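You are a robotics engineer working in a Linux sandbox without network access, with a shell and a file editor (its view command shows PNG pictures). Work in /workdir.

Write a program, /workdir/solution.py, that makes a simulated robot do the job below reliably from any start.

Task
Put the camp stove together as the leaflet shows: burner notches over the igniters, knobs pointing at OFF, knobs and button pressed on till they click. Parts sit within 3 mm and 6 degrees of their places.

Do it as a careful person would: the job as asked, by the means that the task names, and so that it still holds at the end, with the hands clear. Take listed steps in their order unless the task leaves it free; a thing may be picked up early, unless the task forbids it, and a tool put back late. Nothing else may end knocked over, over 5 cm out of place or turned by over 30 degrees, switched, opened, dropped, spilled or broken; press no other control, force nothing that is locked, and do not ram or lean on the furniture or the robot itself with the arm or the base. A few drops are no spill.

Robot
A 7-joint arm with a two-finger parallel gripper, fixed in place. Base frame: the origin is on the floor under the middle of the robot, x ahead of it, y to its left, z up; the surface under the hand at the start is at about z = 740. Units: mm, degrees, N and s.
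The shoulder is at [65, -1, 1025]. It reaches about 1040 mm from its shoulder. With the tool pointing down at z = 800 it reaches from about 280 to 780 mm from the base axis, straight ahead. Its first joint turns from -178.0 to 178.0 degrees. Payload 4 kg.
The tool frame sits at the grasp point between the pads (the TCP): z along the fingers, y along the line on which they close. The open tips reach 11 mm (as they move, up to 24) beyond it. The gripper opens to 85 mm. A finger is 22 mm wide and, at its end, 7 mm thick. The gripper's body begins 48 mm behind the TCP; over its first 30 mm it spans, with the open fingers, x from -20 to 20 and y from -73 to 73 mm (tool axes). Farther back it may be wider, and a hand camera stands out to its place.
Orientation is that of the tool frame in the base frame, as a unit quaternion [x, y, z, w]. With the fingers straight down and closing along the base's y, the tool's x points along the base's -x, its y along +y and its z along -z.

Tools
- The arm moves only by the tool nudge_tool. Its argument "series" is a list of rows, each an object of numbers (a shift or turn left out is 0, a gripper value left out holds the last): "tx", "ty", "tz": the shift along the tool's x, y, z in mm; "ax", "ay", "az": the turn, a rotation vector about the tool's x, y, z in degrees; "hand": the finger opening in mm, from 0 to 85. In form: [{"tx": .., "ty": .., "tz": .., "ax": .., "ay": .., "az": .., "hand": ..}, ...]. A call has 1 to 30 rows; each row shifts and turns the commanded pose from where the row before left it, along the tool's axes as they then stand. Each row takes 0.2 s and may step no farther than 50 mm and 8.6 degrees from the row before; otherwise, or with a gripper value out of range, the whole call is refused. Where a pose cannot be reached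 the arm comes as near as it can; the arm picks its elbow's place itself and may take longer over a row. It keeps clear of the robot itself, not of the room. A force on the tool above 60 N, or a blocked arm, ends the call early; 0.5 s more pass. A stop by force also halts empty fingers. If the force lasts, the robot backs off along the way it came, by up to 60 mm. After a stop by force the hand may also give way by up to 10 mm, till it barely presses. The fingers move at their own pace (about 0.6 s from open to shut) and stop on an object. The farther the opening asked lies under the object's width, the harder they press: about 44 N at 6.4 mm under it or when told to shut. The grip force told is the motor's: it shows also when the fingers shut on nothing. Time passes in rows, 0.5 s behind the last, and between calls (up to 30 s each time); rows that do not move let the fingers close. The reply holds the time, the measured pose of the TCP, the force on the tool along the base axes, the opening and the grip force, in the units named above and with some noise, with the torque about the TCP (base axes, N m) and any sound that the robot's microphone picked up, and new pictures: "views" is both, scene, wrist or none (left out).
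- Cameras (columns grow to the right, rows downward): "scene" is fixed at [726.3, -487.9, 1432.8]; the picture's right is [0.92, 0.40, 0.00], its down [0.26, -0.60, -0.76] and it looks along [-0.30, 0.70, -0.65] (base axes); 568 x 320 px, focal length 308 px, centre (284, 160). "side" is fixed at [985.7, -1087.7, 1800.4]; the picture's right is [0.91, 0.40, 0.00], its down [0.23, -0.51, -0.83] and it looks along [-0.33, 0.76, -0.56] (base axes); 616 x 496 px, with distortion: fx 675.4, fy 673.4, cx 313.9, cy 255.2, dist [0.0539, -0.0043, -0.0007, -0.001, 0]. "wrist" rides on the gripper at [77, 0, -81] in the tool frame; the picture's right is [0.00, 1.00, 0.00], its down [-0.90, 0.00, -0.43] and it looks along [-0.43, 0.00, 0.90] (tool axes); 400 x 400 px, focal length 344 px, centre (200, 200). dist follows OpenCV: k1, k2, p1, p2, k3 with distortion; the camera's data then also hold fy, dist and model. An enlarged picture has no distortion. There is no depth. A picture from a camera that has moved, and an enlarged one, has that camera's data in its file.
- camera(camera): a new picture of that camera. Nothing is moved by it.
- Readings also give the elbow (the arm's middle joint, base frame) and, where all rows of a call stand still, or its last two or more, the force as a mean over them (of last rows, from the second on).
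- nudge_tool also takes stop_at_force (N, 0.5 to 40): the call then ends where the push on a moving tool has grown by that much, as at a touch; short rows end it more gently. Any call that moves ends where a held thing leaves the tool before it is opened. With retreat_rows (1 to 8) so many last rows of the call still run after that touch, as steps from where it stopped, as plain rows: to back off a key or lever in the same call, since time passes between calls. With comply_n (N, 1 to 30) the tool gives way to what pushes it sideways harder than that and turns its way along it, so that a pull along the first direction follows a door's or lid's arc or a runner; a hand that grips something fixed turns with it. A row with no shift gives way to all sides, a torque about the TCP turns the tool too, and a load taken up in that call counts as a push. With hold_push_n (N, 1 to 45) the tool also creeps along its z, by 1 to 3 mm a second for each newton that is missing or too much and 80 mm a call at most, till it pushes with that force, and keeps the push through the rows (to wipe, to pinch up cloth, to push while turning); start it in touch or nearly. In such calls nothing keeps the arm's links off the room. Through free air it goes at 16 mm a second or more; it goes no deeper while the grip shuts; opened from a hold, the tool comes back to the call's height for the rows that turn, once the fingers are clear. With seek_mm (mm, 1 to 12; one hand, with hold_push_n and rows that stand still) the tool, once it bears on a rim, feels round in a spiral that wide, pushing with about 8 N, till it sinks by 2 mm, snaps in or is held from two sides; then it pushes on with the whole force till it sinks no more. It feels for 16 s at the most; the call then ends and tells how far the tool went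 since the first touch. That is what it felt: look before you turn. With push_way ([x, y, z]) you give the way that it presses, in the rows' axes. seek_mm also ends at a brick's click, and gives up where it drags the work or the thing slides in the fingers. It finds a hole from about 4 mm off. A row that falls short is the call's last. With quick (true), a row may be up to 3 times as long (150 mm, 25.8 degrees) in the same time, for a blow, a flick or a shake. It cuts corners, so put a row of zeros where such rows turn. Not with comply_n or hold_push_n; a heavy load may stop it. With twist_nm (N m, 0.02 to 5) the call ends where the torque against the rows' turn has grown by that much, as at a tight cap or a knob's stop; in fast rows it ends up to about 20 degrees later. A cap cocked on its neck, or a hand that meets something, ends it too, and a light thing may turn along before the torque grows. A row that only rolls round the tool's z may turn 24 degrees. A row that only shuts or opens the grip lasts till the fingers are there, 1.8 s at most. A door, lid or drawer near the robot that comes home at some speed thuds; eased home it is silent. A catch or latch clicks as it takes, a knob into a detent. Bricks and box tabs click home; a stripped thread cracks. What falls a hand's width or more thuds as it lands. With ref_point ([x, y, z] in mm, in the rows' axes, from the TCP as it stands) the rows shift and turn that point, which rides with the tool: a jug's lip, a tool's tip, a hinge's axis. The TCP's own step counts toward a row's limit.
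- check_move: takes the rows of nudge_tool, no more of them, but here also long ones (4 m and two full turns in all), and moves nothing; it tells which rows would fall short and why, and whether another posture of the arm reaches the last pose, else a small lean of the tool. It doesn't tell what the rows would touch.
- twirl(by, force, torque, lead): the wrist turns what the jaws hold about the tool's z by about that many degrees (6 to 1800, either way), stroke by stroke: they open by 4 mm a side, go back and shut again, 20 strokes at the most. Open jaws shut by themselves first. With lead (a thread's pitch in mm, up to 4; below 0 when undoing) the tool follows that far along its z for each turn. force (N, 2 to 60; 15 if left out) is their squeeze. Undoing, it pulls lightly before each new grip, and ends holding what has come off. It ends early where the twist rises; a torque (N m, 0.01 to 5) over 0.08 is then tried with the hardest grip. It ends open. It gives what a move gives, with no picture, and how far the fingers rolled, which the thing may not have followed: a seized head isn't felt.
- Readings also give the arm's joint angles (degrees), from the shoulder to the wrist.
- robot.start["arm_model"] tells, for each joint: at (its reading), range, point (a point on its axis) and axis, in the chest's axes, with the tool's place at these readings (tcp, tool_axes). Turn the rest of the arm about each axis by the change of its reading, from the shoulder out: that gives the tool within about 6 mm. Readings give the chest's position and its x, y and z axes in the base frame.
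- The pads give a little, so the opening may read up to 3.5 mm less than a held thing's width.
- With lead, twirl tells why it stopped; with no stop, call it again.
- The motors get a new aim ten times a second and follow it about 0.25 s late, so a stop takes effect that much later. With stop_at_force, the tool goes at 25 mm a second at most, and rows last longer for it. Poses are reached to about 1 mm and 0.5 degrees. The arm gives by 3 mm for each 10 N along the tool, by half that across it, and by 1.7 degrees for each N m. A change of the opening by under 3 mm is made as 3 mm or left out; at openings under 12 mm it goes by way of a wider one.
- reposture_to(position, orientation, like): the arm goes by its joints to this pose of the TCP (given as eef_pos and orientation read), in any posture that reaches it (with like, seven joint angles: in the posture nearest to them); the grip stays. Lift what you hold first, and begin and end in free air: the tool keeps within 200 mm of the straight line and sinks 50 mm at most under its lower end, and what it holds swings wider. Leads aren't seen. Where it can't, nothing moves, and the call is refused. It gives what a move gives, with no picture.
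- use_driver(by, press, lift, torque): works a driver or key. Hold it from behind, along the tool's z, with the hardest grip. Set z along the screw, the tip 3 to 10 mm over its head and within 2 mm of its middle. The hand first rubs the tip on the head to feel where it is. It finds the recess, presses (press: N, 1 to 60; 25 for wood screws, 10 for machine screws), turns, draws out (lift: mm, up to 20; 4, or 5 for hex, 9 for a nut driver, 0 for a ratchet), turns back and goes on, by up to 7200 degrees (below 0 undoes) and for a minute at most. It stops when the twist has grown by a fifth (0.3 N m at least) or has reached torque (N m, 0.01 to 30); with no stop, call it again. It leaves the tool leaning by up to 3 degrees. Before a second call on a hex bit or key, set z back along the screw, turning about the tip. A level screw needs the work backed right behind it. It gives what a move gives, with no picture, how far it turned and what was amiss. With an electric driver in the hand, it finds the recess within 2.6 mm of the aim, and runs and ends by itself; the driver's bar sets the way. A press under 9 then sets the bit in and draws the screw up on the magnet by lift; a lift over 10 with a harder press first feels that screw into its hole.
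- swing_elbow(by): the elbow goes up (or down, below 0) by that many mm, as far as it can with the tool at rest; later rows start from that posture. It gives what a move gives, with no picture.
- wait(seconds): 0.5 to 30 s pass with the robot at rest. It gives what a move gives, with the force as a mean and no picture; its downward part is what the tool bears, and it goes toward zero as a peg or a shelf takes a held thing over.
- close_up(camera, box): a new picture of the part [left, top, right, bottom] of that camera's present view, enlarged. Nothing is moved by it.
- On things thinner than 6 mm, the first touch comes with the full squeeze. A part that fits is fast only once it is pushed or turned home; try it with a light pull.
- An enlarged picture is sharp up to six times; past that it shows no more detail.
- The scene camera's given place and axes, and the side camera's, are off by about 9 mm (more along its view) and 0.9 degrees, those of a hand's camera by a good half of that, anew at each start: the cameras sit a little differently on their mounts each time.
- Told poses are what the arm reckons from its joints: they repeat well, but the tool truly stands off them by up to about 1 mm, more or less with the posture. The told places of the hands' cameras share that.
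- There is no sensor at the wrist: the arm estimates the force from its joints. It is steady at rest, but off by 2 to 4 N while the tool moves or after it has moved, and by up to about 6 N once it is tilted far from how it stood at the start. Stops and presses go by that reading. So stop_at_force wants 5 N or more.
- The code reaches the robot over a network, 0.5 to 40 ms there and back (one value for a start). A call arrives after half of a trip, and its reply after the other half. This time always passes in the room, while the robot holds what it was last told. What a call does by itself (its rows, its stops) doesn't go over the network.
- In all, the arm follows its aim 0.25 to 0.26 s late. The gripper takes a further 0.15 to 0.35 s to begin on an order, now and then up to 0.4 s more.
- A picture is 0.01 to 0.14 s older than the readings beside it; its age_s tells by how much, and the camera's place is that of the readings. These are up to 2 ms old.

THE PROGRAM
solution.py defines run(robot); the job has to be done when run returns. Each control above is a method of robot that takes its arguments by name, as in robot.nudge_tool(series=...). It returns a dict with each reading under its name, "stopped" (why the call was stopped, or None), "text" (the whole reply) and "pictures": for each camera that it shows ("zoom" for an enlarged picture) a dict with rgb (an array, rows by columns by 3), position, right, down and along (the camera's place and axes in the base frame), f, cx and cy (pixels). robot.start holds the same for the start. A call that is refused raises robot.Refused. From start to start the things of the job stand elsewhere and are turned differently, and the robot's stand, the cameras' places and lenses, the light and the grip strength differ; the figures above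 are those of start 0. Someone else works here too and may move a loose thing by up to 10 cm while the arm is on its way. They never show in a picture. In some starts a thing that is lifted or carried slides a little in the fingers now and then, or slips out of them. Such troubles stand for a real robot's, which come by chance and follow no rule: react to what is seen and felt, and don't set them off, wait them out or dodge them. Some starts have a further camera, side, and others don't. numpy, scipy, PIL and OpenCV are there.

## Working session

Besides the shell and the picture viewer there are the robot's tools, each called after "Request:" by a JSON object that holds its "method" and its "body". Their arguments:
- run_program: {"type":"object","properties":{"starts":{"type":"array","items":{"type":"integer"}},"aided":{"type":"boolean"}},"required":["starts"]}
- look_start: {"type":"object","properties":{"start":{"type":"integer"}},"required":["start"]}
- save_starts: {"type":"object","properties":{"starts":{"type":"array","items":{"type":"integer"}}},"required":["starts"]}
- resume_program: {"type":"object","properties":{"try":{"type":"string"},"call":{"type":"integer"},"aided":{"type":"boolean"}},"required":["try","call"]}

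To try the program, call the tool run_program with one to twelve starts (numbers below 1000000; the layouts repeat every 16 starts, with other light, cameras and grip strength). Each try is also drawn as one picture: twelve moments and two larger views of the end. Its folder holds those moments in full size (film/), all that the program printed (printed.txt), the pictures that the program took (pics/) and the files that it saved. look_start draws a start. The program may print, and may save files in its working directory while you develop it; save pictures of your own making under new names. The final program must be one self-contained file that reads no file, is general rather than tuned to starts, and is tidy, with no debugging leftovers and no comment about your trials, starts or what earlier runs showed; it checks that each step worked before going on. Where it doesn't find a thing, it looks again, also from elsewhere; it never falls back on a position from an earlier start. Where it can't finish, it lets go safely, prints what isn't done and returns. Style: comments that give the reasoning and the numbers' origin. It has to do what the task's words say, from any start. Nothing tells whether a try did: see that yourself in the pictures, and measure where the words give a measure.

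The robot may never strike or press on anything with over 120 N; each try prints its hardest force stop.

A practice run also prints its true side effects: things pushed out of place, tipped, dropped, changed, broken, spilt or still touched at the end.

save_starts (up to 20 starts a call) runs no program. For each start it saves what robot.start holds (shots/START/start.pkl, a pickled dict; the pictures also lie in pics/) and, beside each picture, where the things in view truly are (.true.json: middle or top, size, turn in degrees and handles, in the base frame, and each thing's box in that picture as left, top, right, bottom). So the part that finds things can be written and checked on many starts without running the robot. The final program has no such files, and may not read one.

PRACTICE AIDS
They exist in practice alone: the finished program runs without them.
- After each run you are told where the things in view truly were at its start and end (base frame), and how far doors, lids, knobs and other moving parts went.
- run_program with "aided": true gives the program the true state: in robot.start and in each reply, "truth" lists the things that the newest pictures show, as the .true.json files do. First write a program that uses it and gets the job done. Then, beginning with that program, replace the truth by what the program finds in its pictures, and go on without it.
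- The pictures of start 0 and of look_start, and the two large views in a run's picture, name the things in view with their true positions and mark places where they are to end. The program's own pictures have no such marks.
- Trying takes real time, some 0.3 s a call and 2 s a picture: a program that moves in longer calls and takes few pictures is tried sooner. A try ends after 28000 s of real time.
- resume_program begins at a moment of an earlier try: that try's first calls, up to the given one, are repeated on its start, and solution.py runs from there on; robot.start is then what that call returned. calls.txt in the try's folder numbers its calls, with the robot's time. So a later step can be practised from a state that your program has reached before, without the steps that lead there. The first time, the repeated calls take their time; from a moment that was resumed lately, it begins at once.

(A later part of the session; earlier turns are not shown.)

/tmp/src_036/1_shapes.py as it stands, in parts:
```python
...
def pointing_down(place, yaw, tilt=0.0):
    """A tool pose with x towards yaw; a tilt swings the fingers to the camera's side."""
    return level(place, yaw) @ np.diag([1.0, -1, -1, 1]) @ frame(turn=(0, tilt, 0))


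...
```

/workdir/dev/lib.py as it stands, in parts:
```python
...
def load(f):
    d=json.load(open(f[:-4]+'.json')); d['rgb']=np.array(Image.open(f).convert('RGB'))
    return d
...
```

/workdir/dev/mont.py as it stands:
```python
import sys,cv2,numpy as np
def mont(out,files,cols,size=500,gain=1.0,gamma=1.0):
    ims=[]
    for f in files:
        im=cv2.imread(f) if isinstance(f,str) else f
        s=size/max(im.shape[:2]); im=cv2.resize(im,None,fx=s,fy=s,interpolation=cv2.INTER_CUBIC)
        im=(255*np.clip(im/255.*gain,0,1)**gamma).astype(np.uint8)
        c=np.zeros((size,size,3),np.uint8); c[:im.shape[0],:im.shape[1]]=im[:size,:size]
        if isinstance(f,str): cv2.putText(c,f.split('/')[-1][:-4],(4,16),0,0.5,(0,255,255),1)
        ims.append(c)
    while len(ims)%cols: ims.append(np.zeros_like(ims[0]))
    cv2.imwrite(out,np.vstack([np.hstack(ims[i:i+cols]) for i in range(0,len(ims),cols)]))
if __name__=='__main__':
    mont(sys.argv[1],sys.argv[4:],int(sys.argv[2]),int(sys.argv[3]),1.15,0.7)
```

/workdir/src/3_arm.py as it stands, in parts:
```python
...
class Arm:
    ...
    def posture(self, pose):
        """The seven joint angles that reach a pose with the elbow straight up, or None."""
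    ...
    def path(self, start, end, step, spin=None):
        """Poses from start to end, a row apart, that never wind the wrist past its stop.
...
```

View /tmp/m.png

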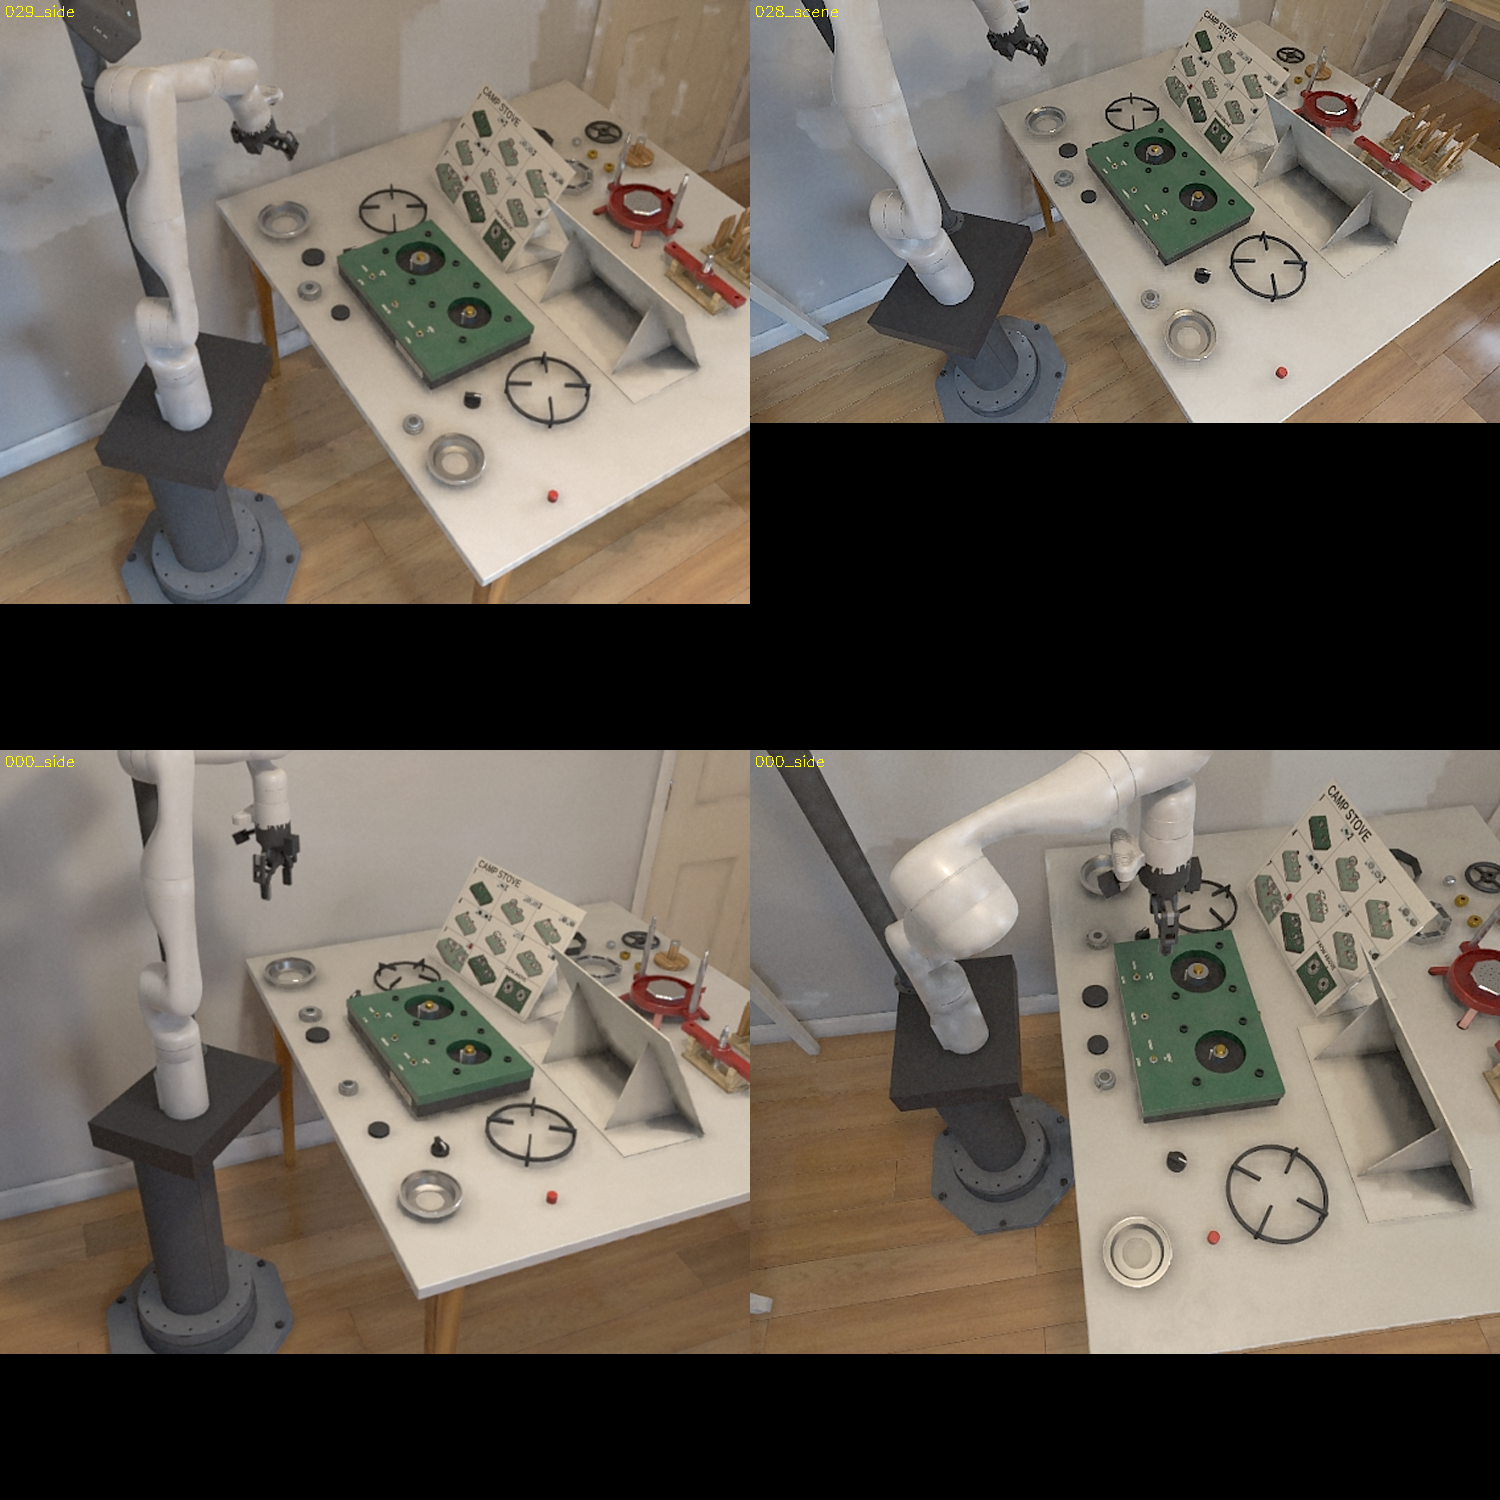

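```bash
cd /workdir && grep -n " 226.7 s" runs/036_start193/calls.txt; grep -n " 248.1 s" runs/031_start161/calls.txt; cat > solution.py <<'E'
def run(robot):
    s=robot.start
    print({k:s[k] for k in s if k in ('eef_pos','joint angles','elbow','orientation')})
    for by in (-20,-20,100,-15,100):
        try:
            r=robot.swing_elbow(by=by); print(by,r['elbow'],r['joint angles'],r['eef_pos'],r['clock'],r['stopped'],r['text'][-120:].replace('\n','|'))
        except robot.Refused as e: print(by,e)
E
cat > /tmp/t.py <<'E'
import sys; sys.path.insert(0,'/workdir/dev')
from lib import *
np.set_printoptions(precision=0,suppress=True)
def ray(f,u):
    d=load(f); k=d['rgb'].shape[1]/750; u=np.array(u)*k
    return np.array(d['position']),np.array(d['along'])+np.array(d['right'])*(u[0]-d['cx'])/d['f']+np.array(d['down'])*(u[1]-d['cy'])/d['f']
def plane(f,a,b):
    o,r=ray(f,a); _,s=ray(f,b); n=np.cross(r,s); return n/norm(n),o
for f,u in (('runs/037_start195/pics/028_scene.png',(200,218)),('shots/5/pics/000_side.png',(155,237))):
    o,r=ray(f,u); print(o+r*(740-o[2])/r[2])
P=[plane('shots/5/pics/000_side.png',(25,5),(150,225)),plane('runs/037_start195/pics/029_side.png',(88,70),(150,290)),plane('runs/037_start195/pics/028_scene.png',(62,5),(195,210)),plane('shots/0/pics/000_side.png',(143,20),(160,150))]
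for z in (740,1100,1450):
    print(z,np.linalg.lstsq([n[:2] for n,o in P],[n@o-n[2]*z for n,o in P],rcond=None)[:2])
E
python3 /tmp/t.py
```

```text
132:132 226.7 s nudge_tool
132:132 248.1 s nudge_tool
[-66. 179. 740.]
[-71. 137. 740.]
740 (array([-105.,  204.]), array([113.]))
1100 (array([-79., 168.]), array([144.]))
1450 (array([-53., 133.]), array([724.]))
```

Request:
{"method": "resume_program", "body": {"try": "036_start193", "call": 132}}

```text
start 193: the program ran to its end; ended at 234 s after 5 calls; force stops 0; side effects: none; picture: runs/038_start193/film.png
truly, at the start (base frame, mm): camp stove middle [410.0, 497.0, 782.0], turned -47.0 degrees; large drip bowl middle [-117.0, 651.0, 753.0], turned -137.0 degrees; large burner head middle [166.0, 426.0, 750.0], turned -163.0 degrees; large flame cap middle [45.0, 500.0, 746.0], turned 110.0 degrees; pan support middle [147.0, 761.0, 761.0], turned -57.0 degrees; small drip bowl middle [508.0, 54.0, 753.0], turned -86.0 degrees; small burner head middle [737.0, 66.0, 750.0], turned -19.0 degrees; small flame cap middle [410.0, 224.0, 746.0], turned 147.0 degrees; pan support middle [704.0, 271.0, 761.0], turned -35.0 degrees; stove knob middle [37.0, 644.0, 754.0], turned 68.0 degrees; stove knob middle [521.0, 213.0, 754.0], turned 148.0 degrees; igniter button middle [614.0, -30.0, 749.0], turned -1.0 degrees
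truly, at the end (base frame, mm): camp stove middle [410.0, 497.0, 782.0], turned -47.0 degrees; large drip bowl middle [358.0, 592.0, 807.0], turned -139.0 degrees; large burner head middle [358.0, 592.0, 820.0], turned -47.0 degrees; large flame cap middle [45.0, 500.0, 746.0], turned 110.0 degrees; pan support middle [147.0, 761.0, 761.0], turned -57.0 degrees; small drip bowl middle [500.0, 441.0, 807.0], turned -86.0 degrees; small burner head middle [499.0, 440.0, 820.0], turned -47.0 degrees; small flame cap middle [410.0, 224.0, 746.0], turned 147.0 degrees; pan support middle [704.0, 271.0, 761.0], turned -35.0 degrees; stove knob middle [37.0, 644.0, 754.0], turned 68.0 degrees; stove knob middle [521.0, 213.0, 754.0], turned 148.0 degrees; igniter button middle [614.0, -30.0, 749.0], turned -1.0 degrees
{'eef_pos': [45.1, 499.0, 913.1], 'orientation': [0.997, 0.001, 0.072, -0.001], 'joint angles': [99.5, 33.1, 4.6, 87.1, 6.6, 60.8, -98.8], 'elbow': [27.0, 227.8, 1377.0]}
-20 [125.9, 246.1, 1360.2] [76.5, 37.8, -33.9, 86.1, 30.7, 66.7, -118.4] [45.2, 498.8, 912.9] 228.2 None 125.9, 246.1, 1360.2]|chest position: [0.0, 0.0, 1024.9]|chest axes: [[1.0, 0.0, 0.0], [0.0, 1.0, 0.0], [0.0, 0.0, 1.0]]
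-20 [164.2, 258.0, 1341.2] [69.6, 42.0, -47.7, 85.8, 40.0, 71.3, -125.5] [45.2, 498.9, 913.1] 229.4 None 164.2, 258.0, 1341.2]|chest position: [0.0, 0.0, 1024.9]|chest axes: [[1.0, 0.0, 0.0], [0.0, 1.0, 0.0], [0.0, 0.0, 1.0]]
100 [72.1, 234.0, 1374.0] [88.3, 34.1, -13.5, 86.6, 17.7, 62.5, -108.0] [45.0, 498.9, 913.1] 231.4 None as the arm can: row 1|chest position: [0.0, 0.0, 1024.9]|chest axes: [[1.0, 0.0, 0.0], [0.0, 1.0, 0.0], [0.0, 0.0, 1.0]]
-15 [115.9, 244.0, 1363.1] [78.6, 36.9, -30.2, 86.1, 28.3, 65.8, -116.5] [45.3, 498.9, 913.1] 232.7 None 115.9, 244.0, 1363.1]|chest position: [0.0, 0.0, 1024.9]|chest axes: [[1.0, 0.0, 0.0], [0.0, 1.0, 0.0], [0.0, 0.0, 1.0]]
100 [102.0, 239.9, 1368.1] [81.5, 35.8, -24.9, 86.3, 24.9, 64.5, -113.8] [45.0, 498.9, 913.0] 233.8 None as the arm can: row 1|chest position: [0.0, 0.0, 1024.9]|chest axes: [[1.0, 0.0, 0.0], [0.0, 1.0, 0.0], [0.0, 0.0, 1.0]]
```

```bash
cd /workdir && cat > /tmp/x.py <<'E'
def run(robot):
    arm = Arm(robot)
    def show(l): r=arm.reading; print(l, r['elbow'], r['joint angles'], r['stopped'])
    for az, far, z, tw in ((80,500,950,0),(88,500,950,0),(88,500,950,25),(80,500,950,40),(95,650,950,0),(105,680,900,0),(92,350,1100,0)):
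        pose = pointing_down((65+far*np.cos(np.radians(az)), far*np.sin(np.radians(az)), z), az)
        j = arm.posture(pose) + np.array([0.55,0,1,0,-0.5,0,0.4])*tw
        try:
            arm.reading = robot.reposture_to(position=pose[:3,3].tolist(), orientation=Rotation.from_matrix(pose[:3,:3]).as_quat().tolist(), like=j.tolist())
        except robot.Refused as e:
            print('refused', az, e); continue
        show('at %d %d %d' % (az, far, tw))
        arm.reading = robot.swing_elbow(by=-20); show('    swung')
E
cat src/[1-3]*.py /tmp/x.py > solution.py; python3 dev/mont.py /tmp/m.png 3 500 runs/036_start203/fit_01[3468]_*.jpg runs/034_start183/fit_006_*.jpg runs/034_start183/fit_014_*.jpg
```

```text
(no output)
```

Request:
{"method": "run_program", "body": {"starts": [1]}}

```text
start 1: the program ran to its end; ended at 27 s after 12 calls; force stops 0; side effects: none; picture: runs/039_start1/film.png
truly, at the start (base frame, mm): camp stove middle [410.0, 497.0, 782.0], turned -47.0 degrees; large drip bowl middle [-117.0, 651.0, 753.0], turned -137.0 degrees; large burner head middle [166.0, 426.0, 750.0], turned -163.0 degrees; large flame cap middle [45.0, 500.0, 746.0], turned 110.0 degrees; pan support middle [147.0, 761.0, 761.0], turned -57.0 degrees; small drip bowl middle [508.0, 54.0, 753.0], turned -86.0 degrees; small burner head middle [737.0, 66.0, 750.0], turned -19.0 degrees; small flame cap middle [410.0, 224.0, 746.0], turned 147.0 degrees; pan support middle [704.0, 271.0, 761.0], turned -35.0 degrees; stove knob middle [37.0, 644.0, 754.0], turned 68.0 degrees; stove knob middle [521.0, 213.0, 754.0], turned 148.0 degrees; igniter button middle [614.0, -30.0, 749.0], turned -1.0 degrees
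truly, at the end (base frame, mm): camp stove middle [410.0, 497.0, 782.0], turned -47.0 degrees; large drip bowl middle [-117.0, 651.0, 753.0], turned -137.0 degrees; large burner head middle [166.0, 426.0, 750.0], turned -163.0 degrees; large flame cap middle [45.0, 500.0, 746.0], turned 110.0 degrees; pan support middle [147.0, 761.0, 761.0], turned -57.0 degrees; small drip bowl middle [508.0, 54.0, 753.0], turned -86.0 degrees; small burner head middle [737.0, 66.0, 750.0], turned -19.0 degrees; small flame cap middle [410.0, 224.0, 746.0], turned 147.0 degrees; pan support middle [704.0, 271.0, 761.0], turned -35.0 degrees; stove knob middle [37.0, 644.0, 754.0], turned 68.0 degrees; stove knob middle [521.0, 213.0, 754.0], turned 148.0 degrees; igniter button middle [614.0, -30.0, 749.0], turned -1.0 degrees
at 80 500 0 [107.1, 209.1, 1386.9] [78.7, 30.6, -1.1, 83.4, 0.8, 66.0, 0.3] None
    swung [189.0, 201.1, 1372.0] [58.9, 35.0, -34.5, 82.6, 20.6, 68.7, -15.9] None
at 88 500 0 [79.1, 212.1, 1388.2] [86.2, 30.4, -1.6, 83.7, 0.8, 65.9, 0.1] None
    swung [159.1, 215.9, 1372.0] [66.9, 34.9, -34.3, 82.6, 20.2, 68.6, -15.8] None
refused 88 it found no way there; nothing moved
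at 80 500 40 [14.1, 232.9, 1372.0] [102.8, 33.8, 38.9, 84.5, -21.9, 69.5, 19.1] None
    swung [-23.0, 249.1, 1353.7] [110.2, 37.9, 53.6, 84.8, -31.1, 73.1, 26.8] None
at 95 650 0 [39.9, 334.9, 1277.9] [94.3, 53.0, -0.8, 40.4, 0.7, 86.7, 0.3] None
    swung [97.1, 345.9, 1260.9] [84.9, 56.3, -33.3, 39.6, 27.3, 89.2, -10.4] None
at 105 680 0 [-26.0, 355.1, 1233.0] [104.4, 60.3, -0.1, 34.1, -0.1, 85.7, 0.4] None
    swung [23.0, 372.1, 1217.0] [96.6, 63.3, -33.1, 33.3, 29.0, 88.0, -9.3] None
refused 92 it found no way there; nothing moved
```

View /tmp/m.png

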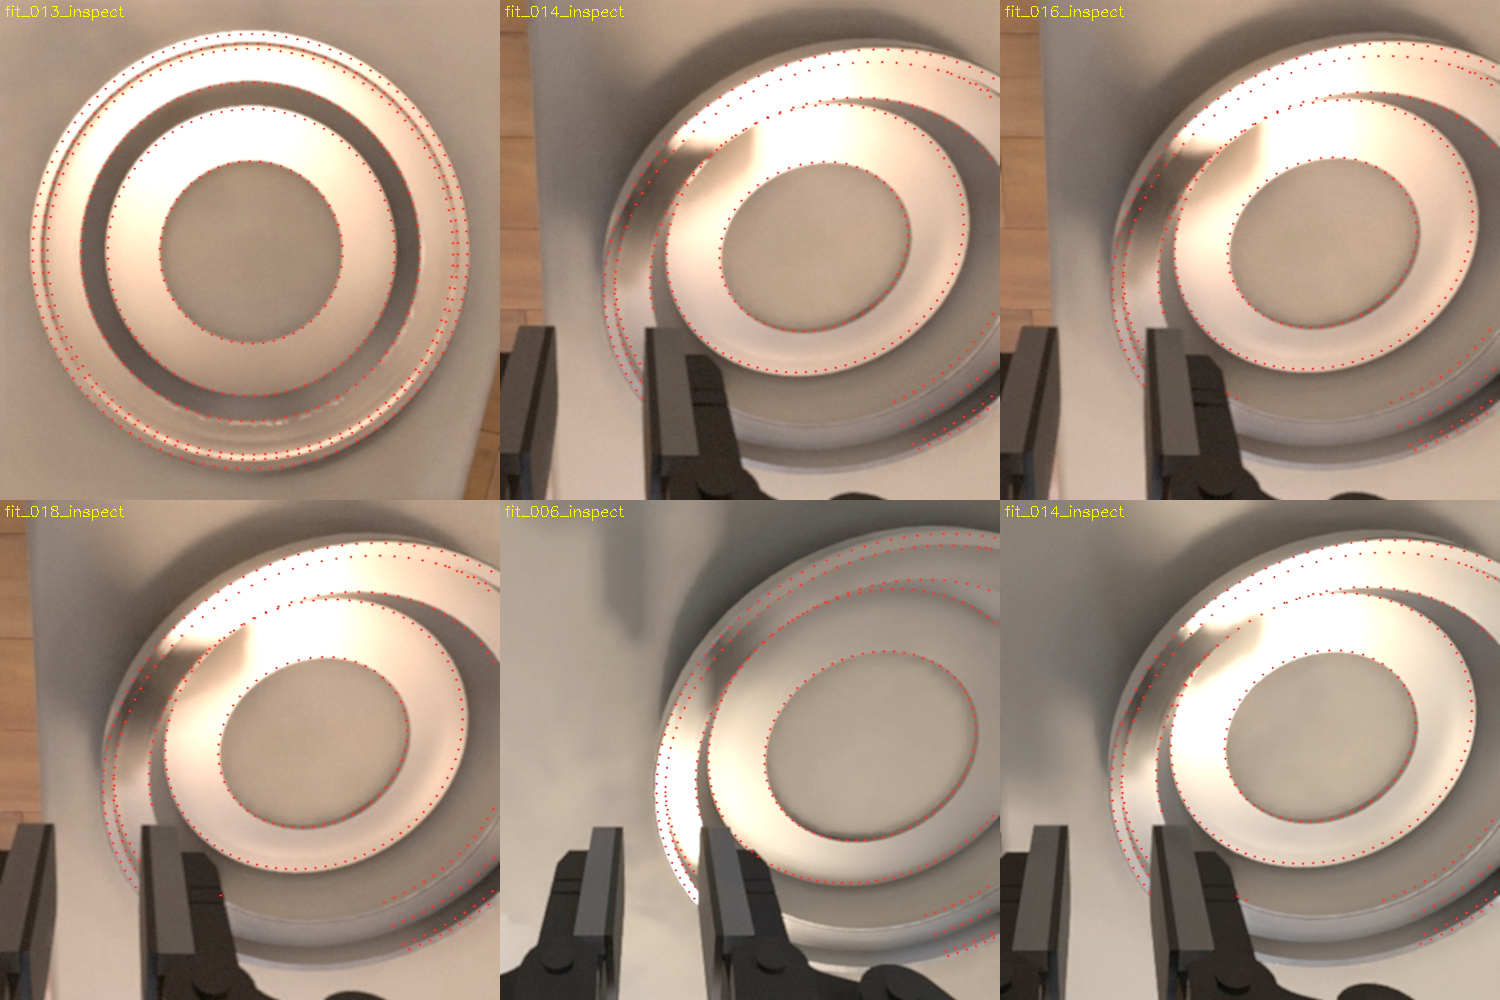

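```bash
cd /workdir; wc -l src/*.py dev/dbg.py; cat src/3_arm.py
```

```text
  465 src/1_shapes.py
  372 src/2_vision.py
  177 src/3_arm.py
  345 src/4_scene.py
  151 src/5_plan.py
  378 src/6_job.py
  125 dev/dbg.py
 2013 total


# --------------------------------------------------------------------------------- arm

def signed_angle(start, end, axis):
    return np.degrees(np.arctan2(np.cross(start, end) @ axis, start @ end))


class Arm:
    """Moves to poses, takes pictures and keeps the last readings."""

    def __init__(self, robot):
        self.robot, self.reading = robot, robot.start
        self.mount = np.eye(4)
        self.clicked = False
        model = robot.start['arm_model']
        joints = np.array(model['point']) + robot.start['chest position']
        self.shoulder = np.array([*joints[0, :2], joints[1, 2]])
        self.upper, self.fore = norm(joints[3] - joints[1]), norm(joints[5] - joints[3])
        self.hand = norm(np.subtract(model['tcp'], model['point'][5]))

    @property
    def pose(self):
        turn = Rotation.from_quat(self.reading['orientation']).as_rotvec()
        return frame(self.reading['eef_pos'], np.degrees(turn))

    @property
    def opening(self):
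        return self.reading['gripper_width']

    def posture(self, pose):
        """The seven joint angles that reach a pose with the elbow straight up, or None."""
        wrist = pose[:3, 3] - self.hand * pose[:3, 2] - self.shoulder
        span, out = norm(wrist), np.hypot(*wrist[:2])
        bend = (span ** 2 - self.upper ** 2 - self.fore ** 2) / (2 * self.upper * self.fore)
        if abs(bend) > 1 or out < 199:
            return None
        elbow = np.arccos(bend)
        pitch = np.arctan2(out, wrist[2]) - np.arcsin(self.fore * np.sin(elbow) / span)
        radial = np.array([*wrist[:2] / out, 0])
        forearm = np.sin(pitch + elbow) * radial + np.cos(pitch + elbow) * UP
        hinge = np.cross(forearm, pose[:3, 2])
        return np.array([azimuth(wrist), np.degrees(pitch), 0, np.degrees(elbow),
                         signed_angle(np.cross(UP, radial), hinge, -forearm),
                         np.degrees(np.arctan2(norm(hinge), forearm @ pose[:3, 2])),
                         signed_angle(hinge, -pose[:3, 1], -pose[:3, 2])])

    def strain(self, pose):
        """A cost that grows towards the joints' ends, a straight elbow or a straight wrist.

        The limits keep at least 3 degrees inside the ranges that the arm's model tells.
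        """
        joints = self.posture(pose)
        if joints is None:
            return np.inf
        base, _, _, elbow, roll, wrist, spin = np.abs(joints)
        if not (20 < elbow < 142 and 16 < wrist < 112 and spin < 166 and base < 165 and roll < 100):
            return np.inf
        return sum(max(0.0, excess) ** 2 for excess in (
            (48 - elbow) / 16, (elbow - 130) / 10, (35 - wrist) / 15, (spin - 135) / 25))

    def within_reach(self, pose):
        """A pose, moved in or out on its level until the elbow is bent by 18 to 144 degrees."""
        wrist = pose[:3, 3] - self.hand * pose[:3, 2] - self.shoulder
        spans = (self.upper ** 2 + self.fore ** 2
                 + 2 * self.upper * self.fore * np.cos(np.radians([144, 18])))
        out = np.hypot(*wrist[:2])
        allowed = np.clip(out, *np.sqrt(np.maximum(spans - wrist[2] ** 2, 200 ** 2)))
        return shifted(pose, wrist * [1, 1, 0] * (allowed / out - 1))

    def path(self, start, end, step, spin=None):
        """Poses from start to end, a row apart, that never wind the wrist past its stop.

        The tool's yaw is counted from the direction in which the arm points, on the
        branch that the last joint is on (spin is its reading at the start).
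        """
        ends = []
        for pose, last in ((start, spin), (end, None)):
            if last is None:
                joints = self.posture(pose)
                last = 0.0 if joints is None else joints[6]
            outward = azimuth(pose[:3, 3] - self.shoulder)
            yaw = outward + last + wrap(yaw_of(pose) - outward - last)
            lean = turn_of(inv(pointing_down((0, 0, 0), yaw)) @ pose)
            ends.append(np.concatenate([pose[:3, 3], [yaw], lean]))
        way = ends[1] - ends[0]
        # A row may step 50 mm and turn 8.6 degrees at most.
        least = int(max(norm(way[:3]) / step, (abs(way[3]) + norm(way[4:])) / 8)) + 1
        for count in range(least, 4 * least + 4):
            between = (ends[0] + way * k / count for k in range(1, count))
            poses = [self.within_reach(pointing_down(at[:3], at[3]) @ frame(turn=at[4:]))
                     for at in between] + [end]
            if norm(np.diff([pose[:3, 3] for pose in [start] + poses], axis=0), axis=1).max() < 49:
                return poses
        raise Trouble('there was no way to a pose')

    def nudge(self, rows, **options):
        """Run rows and tell why they were stopped. A catch snaps as it takes and pops open."""
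        self.reading = self.robot.nudge_tool(series=rows, **options)
        for sound in re.findall('click|snap|pop', str(self.reading.get('heard'))):
            self.clicked = sound != 'pop'
        return self.reading['stopped']

    def rows(self, poses):
        """The rows of nudge_tool that lead from the measured pose through some poses."""
        rows = []
        for before, after in zip([self.pose] + poses, poses):
            step = inv(before) @ after
            values = np.concatenate([step[:3, 3], turn_of(step)])
            rows.append(dict(zip(('tx', 'ty', 'tz', 'ax', 'ay', 'az'), values.tolist())))
        return rows

    def route(self, pose, step):
        return self.rows(self.path(self.pose, pose, step, self.reading['joint angles'][6]))

    def move(self, pose, step=45.0, opening=None):
        """Go to a pose through free air; a last still row lets the arm come to rest.

        Rows start from the commanded pose, which is up to half a degree off the measured
        one and lies deeper after a push, so a move can end short and is then finished.
        """
        for _ in range(3):
            rows = self.route(pose, step) + [{}]
            if opening is not None:
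                rows[0]['hand'] = float(opening)
            for first in range(0, len(rows), 30):
                if self.nudge(rows[first:first + 30]):
                    raise Trouble('a move was stopped: ' + self.reading['stopped'])
            if norm(self.pose[:3, 3] - pose[:3, 3]) < 4:
                return
        raise Trouble('the arm fell short of a pose')

    def lift(self, by, step=45.0):
        self.move(self.within_reach(shifted(self.pose, UP * by)), step)

    def feel(self, pose, step):
        """Go to a pose and tell if a touch stopped it. The force reads 4 N off in motion."""
        return bool(self.nudge(self.route(pose, step)[:30], stop_at_force=8))

    def push(self, force, **options):
        """Bear straight down with a force."""
        self.nudge([{}] * 6, hold_push_n=force, push_way=(-self.pose[2, :3]).tolist(), **options)

    def grip(self, opening):
        """Two more still rows let the fingers, which begin up to 0.75 s late, get there."""
        self.nudge([{'hand': float(opening)}, {}, {}])

    def raise_elbow(self, pose):
        """Go to a pose by the joints, which undoes a sagging elbow or a flipped wrist."""
        quaternion, joints = Rotation.from_matrix(pose[:3, :3]).as_quat(), self.posture(pose)
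        if joints is None:
            raise Trouble('a pose was out of reach')
        try:
            self.reading = self.robot.reposture_to(
                position=pose[:3, 3].tolist(), orientation=quaternion.tolist(),
                like=joints.tolist())
        except self.robot.Refused:
            self.move(pose)

    def hand_picture(self, data):
        return Picture(data, self.mount, [(hand_shape(round(self.opening)), self.pose)])

    def picture(self, camera='wrist'):
        data = self.robot.camera(camera=camera)['pictures'][camera]
        return self.hand_picture(data) if camera == 'wrist' else Picture(data)

    def close_up(self, points, margin):
        """An enlarged picture of the hand camera round some points, margin mm wider."""
        view = self.robot.start['pictures']['wrist']
        size = view['rgb'].shape[0]
        seen = carry(inv(self.pose @ CAMERA @ self.mount), points)
        pixels = np.clip(seen[:, :2] / seen[:, 2:] * view['f'] + [view['cx'], view['cy']], 0, size)
        half = np.ptp(pixels, axis=0).max() / 2 + margin * view['f'] / seen[:, 2].mean()
        half = np.clip(half, size / 12, size / 2)  # six times is the sharpest it gets
        middle = np.clip((pixels.min(0) + pixels.max(0)) / 2, half, size - half)
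        box = np.concatenate([middle - half, middle + half]).clip(0, size).tolist()
        return self.hand_picture(self.robot.close_up(camera='wrist', box=box)['pictures']['zoom'])
```

```bash
cd /workdir; cat src/4_scene.py
```

```text
# ------------------------------------------------------------------ what lies where

SAFE_HEIGHT = 150.0  # of the fingertips over the table: 40 mm above seated pan supports
# Places round the stove's sides and front whose views from 400 mm up overlap by half.
LOOKOUTS = [(-370, 40), (-400, -180), (-130, -200), (130, -200), (410, -180), (390, 40)]


def on_table(pose):
    """The upright pose on the table that lies under a pose."""
    return level((*pose[:2, 3], TABLE_Z), yaw_of(pose))


class Part:
    """A part: where it was last seen, or its pose in the hand, or its pose on the stove."""

    def __init__(self, bench, kind, pose, merit):
        self.bench, self.kind, self.seen, self.merit = bench, kind, pose, merit
        self.in_hand = self.on_stove = None
        self.clicked = False

    @property
    def pose(self):
        if self.in_hand is not None:
            return self.bench.arm.pose @ self.in_hand
        return self.seen if self.on_stove is None else self.bench.stove @ self.on_stove

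    @pose.setter
    def pose(self, pose):
        self.seen = pose

    @property
    def points(self):
        return carry(self.pose, self.kind.shape.points)

    @property
    def middle(self):
        return carry(self.pose, UP * self.kind.height / 2)

    @property
    def standing(self):
        """Whether it stands upright on the table."""
        return abs(self.pose[2, 3] - TABLE_Z) < 0.5 and tilt_of(self.pose) < 0.5

    def overlaps(self, other):
        apart = norm(self.pose[:2, 3] - other.pose[:2, 3])
        return apart < 0.8 * (self.kind.radius + other.kind.radius)


class Bench:
    """The stove, the parts round it, and the ways of looking at them."""

    def __init__(self, arm):
        self.arm = arm
        self.stove = None
        self.front = None
        self.calibrated = False
        self.parts = []
        self.footprints = []  # points round the parts that have stood on the table

    def bodies(self, *without):
        """The (shape, pose) of the stove and all parts but the given ones."""
        return [(STOVE, self.stove)] + [(part.kind.shape, part.pose) for part in self.parts
                                        if part not in without]

    def forget(self, *parts):
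        self.parts = [part for part in self.parts if part not in parts]

    def trespass(self, points):
        """How far some points stick out of the space that the job takes up.

        Leaflets stand 55 mm or more behind the stove, and a wall may run beside the table,
        so only the space over the stove and the parts is known to be free.
        """
        if self.front is None:
            return 0.0
        into = inv(self.front)
        low, high = np.array([-520.0, -np.inf]), np.array([520.0, STOVE_HALF[1] + 35])
        for part in self.parts:
            middle = carry(into, part.pose[:3, 3])[:2]
            low = np.minimum(low, middle - max(part.kind.radius, 50))
            high = np.maximum(high, middle + max(part.kind.radius, 50))
        points = carry(into, points)[:, :2]
        return max(0.0, (low - points).max(), (points - high).max())

    def cost(self, pose, rise=0.0):
        """How awkward a tool pose is for the room and for the arm, there and rise mm higher."""
        strain = self.arm.strain(pose)
        if not np.isfinite(strain):
            return strain
        if rise:
            strain = (strain + self.arm.strain(shifted(pose, UP * rise))) / 2
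        return strain + (self.trespass(carry(pose, hand_shape(40).points)) / 15) ** 2

    def room(self, points, *without):
        """The least distance of some points from the stove and all parts but the given ones."""
        return min(shape.distance(carry(inv(at), points)) for shape, at in self.bodies(*without))

    def bears(self, part, pose):
        """Whether a part can rest in a pose: not sunk in, not afloat, not in its twin's place.

        Loose parts may hold it up, but its fall may as well have pushed them aside.
        """
        if any(shape is part.kind.shape and norm(at[:3, 3] - pose[:3, 3]) < 10
               for shape, at in self.bodies(part)):
            return False
        points = carry(pose, part.kind.shape.points)
        gap = min(self.room(points, part, *self.loose()), points[:, 2].min() - TABLE_Z)
        return gap > -4 and min(gap, self.room(points, part)) < 6

    def crowding(self, pose, opening, part=None, least=1.5):
        """A cost for the hand's nearness to things other than the part that it takes."""
        points = carry(pose, hand_shape(round(opening)).points)
        room = self.room(points, part)
        if room < least or points[:, 2].min() < TABLE_Z + 1:
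            return np.inf
        # The forearm, 45 mm in radius, may leave the wrist in any direction.
        if self.room(carry(pose, [-self.arm.hand * UP]), part) < 90:
            return np.inf
        return (max(0.0, 12 - room) / 5) ** 2

    def free_spots(self, part):
        """(room, place) of the emptiest spots between the places where parts have stood."""
        outline = cv2.convexHull(np.float32(self.footprints))
        radius, spots = part.kind.radius, []
        for place in carry(self.front, grid(steps(520, 30), range(-330, 61, 30), [0])):
            inside = cv2.pointPolygonTest(outline, place[:2].tolist(), True)
            if inside > max(radius, 35):
                room = self.room([place + 5 * UP, place + 20 * UP], part) - radius
                spots.append((min(room, inside), place))
        return sorted((spot for spot in spots if spot[0] > 8), key=lambda spot: -spot[0])

    def carrying_height(self, part):
        """The level on which a part's underside clears everything else by 20 mm."""
        tops = [other.points[:, 2].max() for other in self.parts if other is not part]
        return max(tops + [TABLE_Z + STEM_TOP]) + 20

    def held(self):
        return next((part for part in self.parts if part.in_hand is not None), None)

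    def travel(self, pose, opening=None):
        """Go to a pose by a way on which the hand and its load clear everything."""
        arm, held = self.arm, self.held()
        floor = TABLE_Z + SAFE_HEIGHT + tip_depth(0) + (held.kind.radius if held else 0)

        def lifted(low):
            return arm.within_reach(shifted(low, UP * max(0.0, floor - low[2, 3])))

        if arm.pose[2, 3] < floor - 5:
            arm.move(lifted(arm.pose))
        arm.move(lifted(pose), opening=None if held else opening)
        joints = arm.reading['joint angles']
        if (abs(joints[2]) > 40 or joints[5] < 0) and not held:
            arm.raise_elbow(lifted(pose))
        if pose[2, 3] < floor:
            arm.move(pose, 30)

    def viewpoint(self, target, distance, spin=None, slant=0.0):
        """A tool pose whose camera has target in its middle, about slant off the vertical.

        spin is the wished yaw of the tool from the arm's direction; else the present one.
        """
        outward = azimuth(target - self.arm.shoulder)
        pull = 1 / 60 if spin is None else 1 / 20
        spin = self.arm.reading['joint angles'][6] if spin is None else spin
        options = []
        for turn, tilt, share in grid(range(-160, 161, 20), (-10, 0, 12, 25, 35, 45), (1, 0.85)):
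            pose = pointing_down((0, 0, 0), outward + turn, tilt)
            camera = pose @ CAMERA
            pose[:3, 3] = target - share * distance * camera[:3, 2] - camera[:3, 3]
            askew = (CAMERA_TILT - tilt - slant) / 12
            cost = self.cost(pose) + askew ** 2 + abs(turn - spin) * pull + 10 * (1 - share)
            options.append((cost, pose))
        cost, pose = min(options, key=lambda option: option[0])
        if not np.isfinite(cost):
            raise Trouble('a place is too far away to be looked at')
        return pose

    def look(self, target, distance, spin=None, slant=0.0):
        """Go to a viewpoint, with the fingers wide open and so out of the picture's middle."""
        self.travel(self.viewpoint(np.array(target, float), distance, spin, slant), 85)

    # ---- the stove

    def fit_stove(self, guesses, picture, span, turn):
        """The stove's pose in a picture, up to span mm and turn degrees from a guess."""
        def bodies(stove):
            return [(part.kind.shape, part.pose if part.on_stove is None else stove @ part.on_stove)
                    for part in self.parts]

        _, pose = search(STOVE, guesses, picture, bodies(self.stove), span, turn)
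        if not self.calibrated:  # the stove then seems too high or too low, and tilted
            return refine(STOVE, pose, [picture], [], (20, 20, 20, 2, 2, 3),
                          (6, 4, 2.5, 1.5, 1, 0.6, 0.6))
        fit, expected = Fit(pose), on_table(pose)
        for window in (2.0, 1.2, 0.6, 0.4, 0.4):
            fit = refine(STOVE, fit.pose, [picture], bodies(fit.pose), (9, 9, 1, 0.1, 0.1, 3),
                         [window], expected)
        return fit

    def stove_below(self, rough, spin=0):
        """Look down on a rough pose; the stove's pose and the picture if it stands near."""
        self.look((*rough[:2, 3], TABLE_Z + STOVE_TOP), 430, spin)
        picture = self.arm.picture()
        plates = green_plates(picture, picture.ground(TABLE_Z), 420, TABLE_Z, 5)
        # Until the mount is known, the stove may seem up to three times its doubt off in depth.
        depths = (0,) if self.calibrated else (0, -14, 14, -28, 28)
        for span, pose, depth in itertools.product(
                (24, 72), [pose for _, pose in plates] + [rough], depths):
            guesses = [pose @ level((0, 0, depth), yaw) for yaw in (0, 180)]
            fit = self.fit_stove(guesses, picture, span, 4)
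            if fit.quality > 0.5:
                return fit.pose, picture
        return None

    def find_stove(self):
        """Look down on the green plate that the cameras show on the table ahead.

        A wall may stand beside the table, so until a plate shows, the hand only turns on
        the spot to look from elsewhere.
        """
        arm = self.arm
        place = arm.pose[:3, 3]
        for spin in (90, 0, -90):
            self.travel(pointing_down(place, azimuth(place - arm.shoulder) + spin), 85)
            plates = [plate for camera in arm.robot.start['pictures']
                      for plate in green_plates(arm.picture(camera), (0, 0), 1000, TABLE_Z, 10)
                      if plate[1][0, 3] > STOVE_HALF[0] and norm(plate[1][:2, 3]) < 900]
            if plates:
                _, pose = max(plates, key=lambda plate: plate[0])
                found = self.stove_below(pose, spin - 90 if spin > -90 else 90)
                if found:
                    return found
        raise Trouble('the stove was not found')

    def stand_stove(self, pose):
        """Note the stove's pose, and the same turned so that its -y faces the robot."""
        away = pose[:3, 1] @ (pose[:3, 3] - self.arm.shoulder) > 0
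        self.stove, self.front = pose, pose @ level(yaw=0 if away else 180)

    def track_stove(self):
        """Measure the stove from where the hand is; if it has moved, find it from above."""
        fit = self.fit_stove([self.stove], self.arm.picture(), 4, 0)
        if fit.quality > 0.45:
            self.stove = fit.pose
            return
        found = self.stove_below(self.stove)
        if found:
            self.stand_stove(found[0])
        raise Trouble('the stove was not where it had been seen')

    def fit_mount(self, views):
        """Find the mount with which all (picture, pose in its camera) show one level stove."""
        marks = grid((-100, 100), (-80, 80), [STOVE_TOP])

        def placed(values):
            return frame(values[:3], values[3:6]), level((*values[6:8], TABLE_Z), values[8])

        def misses(values):
            mount, stove = placed(values)
            gaps = [carry(picture.told @ mount @ seen, marks) - carry(stove, marks)
                    for picture, seen in views]
            return np.append(gaps, values[:6] / MOUNT_DOUBT)

        first = views[0][0].told @ views[0][1]
        guess = [0] * 6 + [*first[:2, 3], yaw_of(first)]
        self.arm.mount, stove = placed(least_squares(misses, guess, loss='soft_l1').x)
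        self.stand_stove(stove)

    def calibrate(self):
        """Fit the hand camera's mount to views of the stove from above and from all round."""
        pose, picture = self.find_stove()
        views = [(picture, inv(picture.camera) @ pose)]
        self.fit_mount(views)
        for x, spin, slant in ((60, -120, 25), (0, 0, 25), (-60, 120, 25)):
            self.look(carry(self.front, (x, -30, STOVE_TOP)), 290, spin, slant)
            picture = self.arm.picture()
            fit = self.fit_stove([self.stove], picture, 24, 2)
            if fit.quality < 0.5:
                raise Trouble('the stove was not where it had been seen')
            views.append((picture, inv(picture.camera) @ fit.pose))
            self.fit_mount(views)
        pictures = [picture for picture, _ in views]
        pictures[0].mount = self.arm.mount
        fit = refine(STOVE, self.stove, pictures, [], (20, 20, 0.05, 0.03, 0.03, 3),
                     (3, 2, 1, 0.6, 0.6), mount_too=True)
        if fit.quality < 0.45:
            raise Trouble('the views of the stove did not agree')
        self.arm.mount, self.calibrated = pictures[0].mount, True
        self.stand_stove(fit.pose)

    # ---- the loose parts

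    def loose(self, kind=None):
        return [part for part in self.parts
                if part.on_stove is None and part.in_hand is None and kind in (None, part.kind)]

    def lacks(self, kind):
        """Whether the leaflet has more parts of a kind than are known."""
        return (sum(part.kind is kind for part in self.parts)
                < sum(other is kind for other, _ in STEPS))

    def sightings(self, picture):
        """The parts that stand on the table in a picture, the clearest first."""
        bodies, seen = self.bodies(*self.loose()), []
        for score, kind, place in spot_rings(picture, bodies):
            if not has_look(picture, kind, place) or STOVE.distance(
                    carry(inv(self.stove), place[None] + UP)) < 0.8 * kind.radius:
                continue
            guesses = [level(place, yaw) for yaw in kind.yaws]
            agreement, pose = rank_poses(kind.shape, guesses, grid(steps(2, 1), steps(2, 1), [0]),
                                         picture, bodies, 1.0)[0]
            fit = refine(kind.shape, pose, [picture], bodies, STANDING, (1.5, 1.0, 0.6))
            seen.append(Part(self, kind, fit.pose, (score + agreement + fit.quality) / 3))
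        clearest = []
        for part in sorted(seen, key=lambda part: -part.merit):
            if part.merit > 0.5 and not any(part.overlaps(other) for other in clearest):
                clearest.append(part)
        return clearest

    def note(self, picture):
        """Bring the loose parts up to date with a picture."""
        for part in self.loose():
            bodies = self.bodies(part)
            if picture.unhidden(part.points, bodies).mean() > 0.9:
                fit = refine(part.kind.shape, part.pose, [picture], bodies, STANDING, (2, 1, 0.6))
                if fit.quality < 0.4:
                    self.forget(part)
        for seen in self.sightings(picture):
            rivals = [part for part in self.loose() if part.overlaps(seen)]
            if all(seen.merit > part.merit or (seen.merit > 0.6 and part.kind is seen.kind)
                   for part in rivals):
                self.forget(*rivals)
                self.parts.append(seen)
                if seen.merit > 0.65:
                    self.footprints += seen.points[::5, :2].tolist()

    def survey(self, enough, shift=0.0):
        """Look round the stove, shift mm farther out than usual, until enough() holds."""
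        for x, y in LOOKOUTS:
            if enough():
                return
            self.look(carry(self.front, (x + np.sign(x) * shift, y - shift / 2, 0)), 400, spin=0)
            self.note(self.arm.picture())
```

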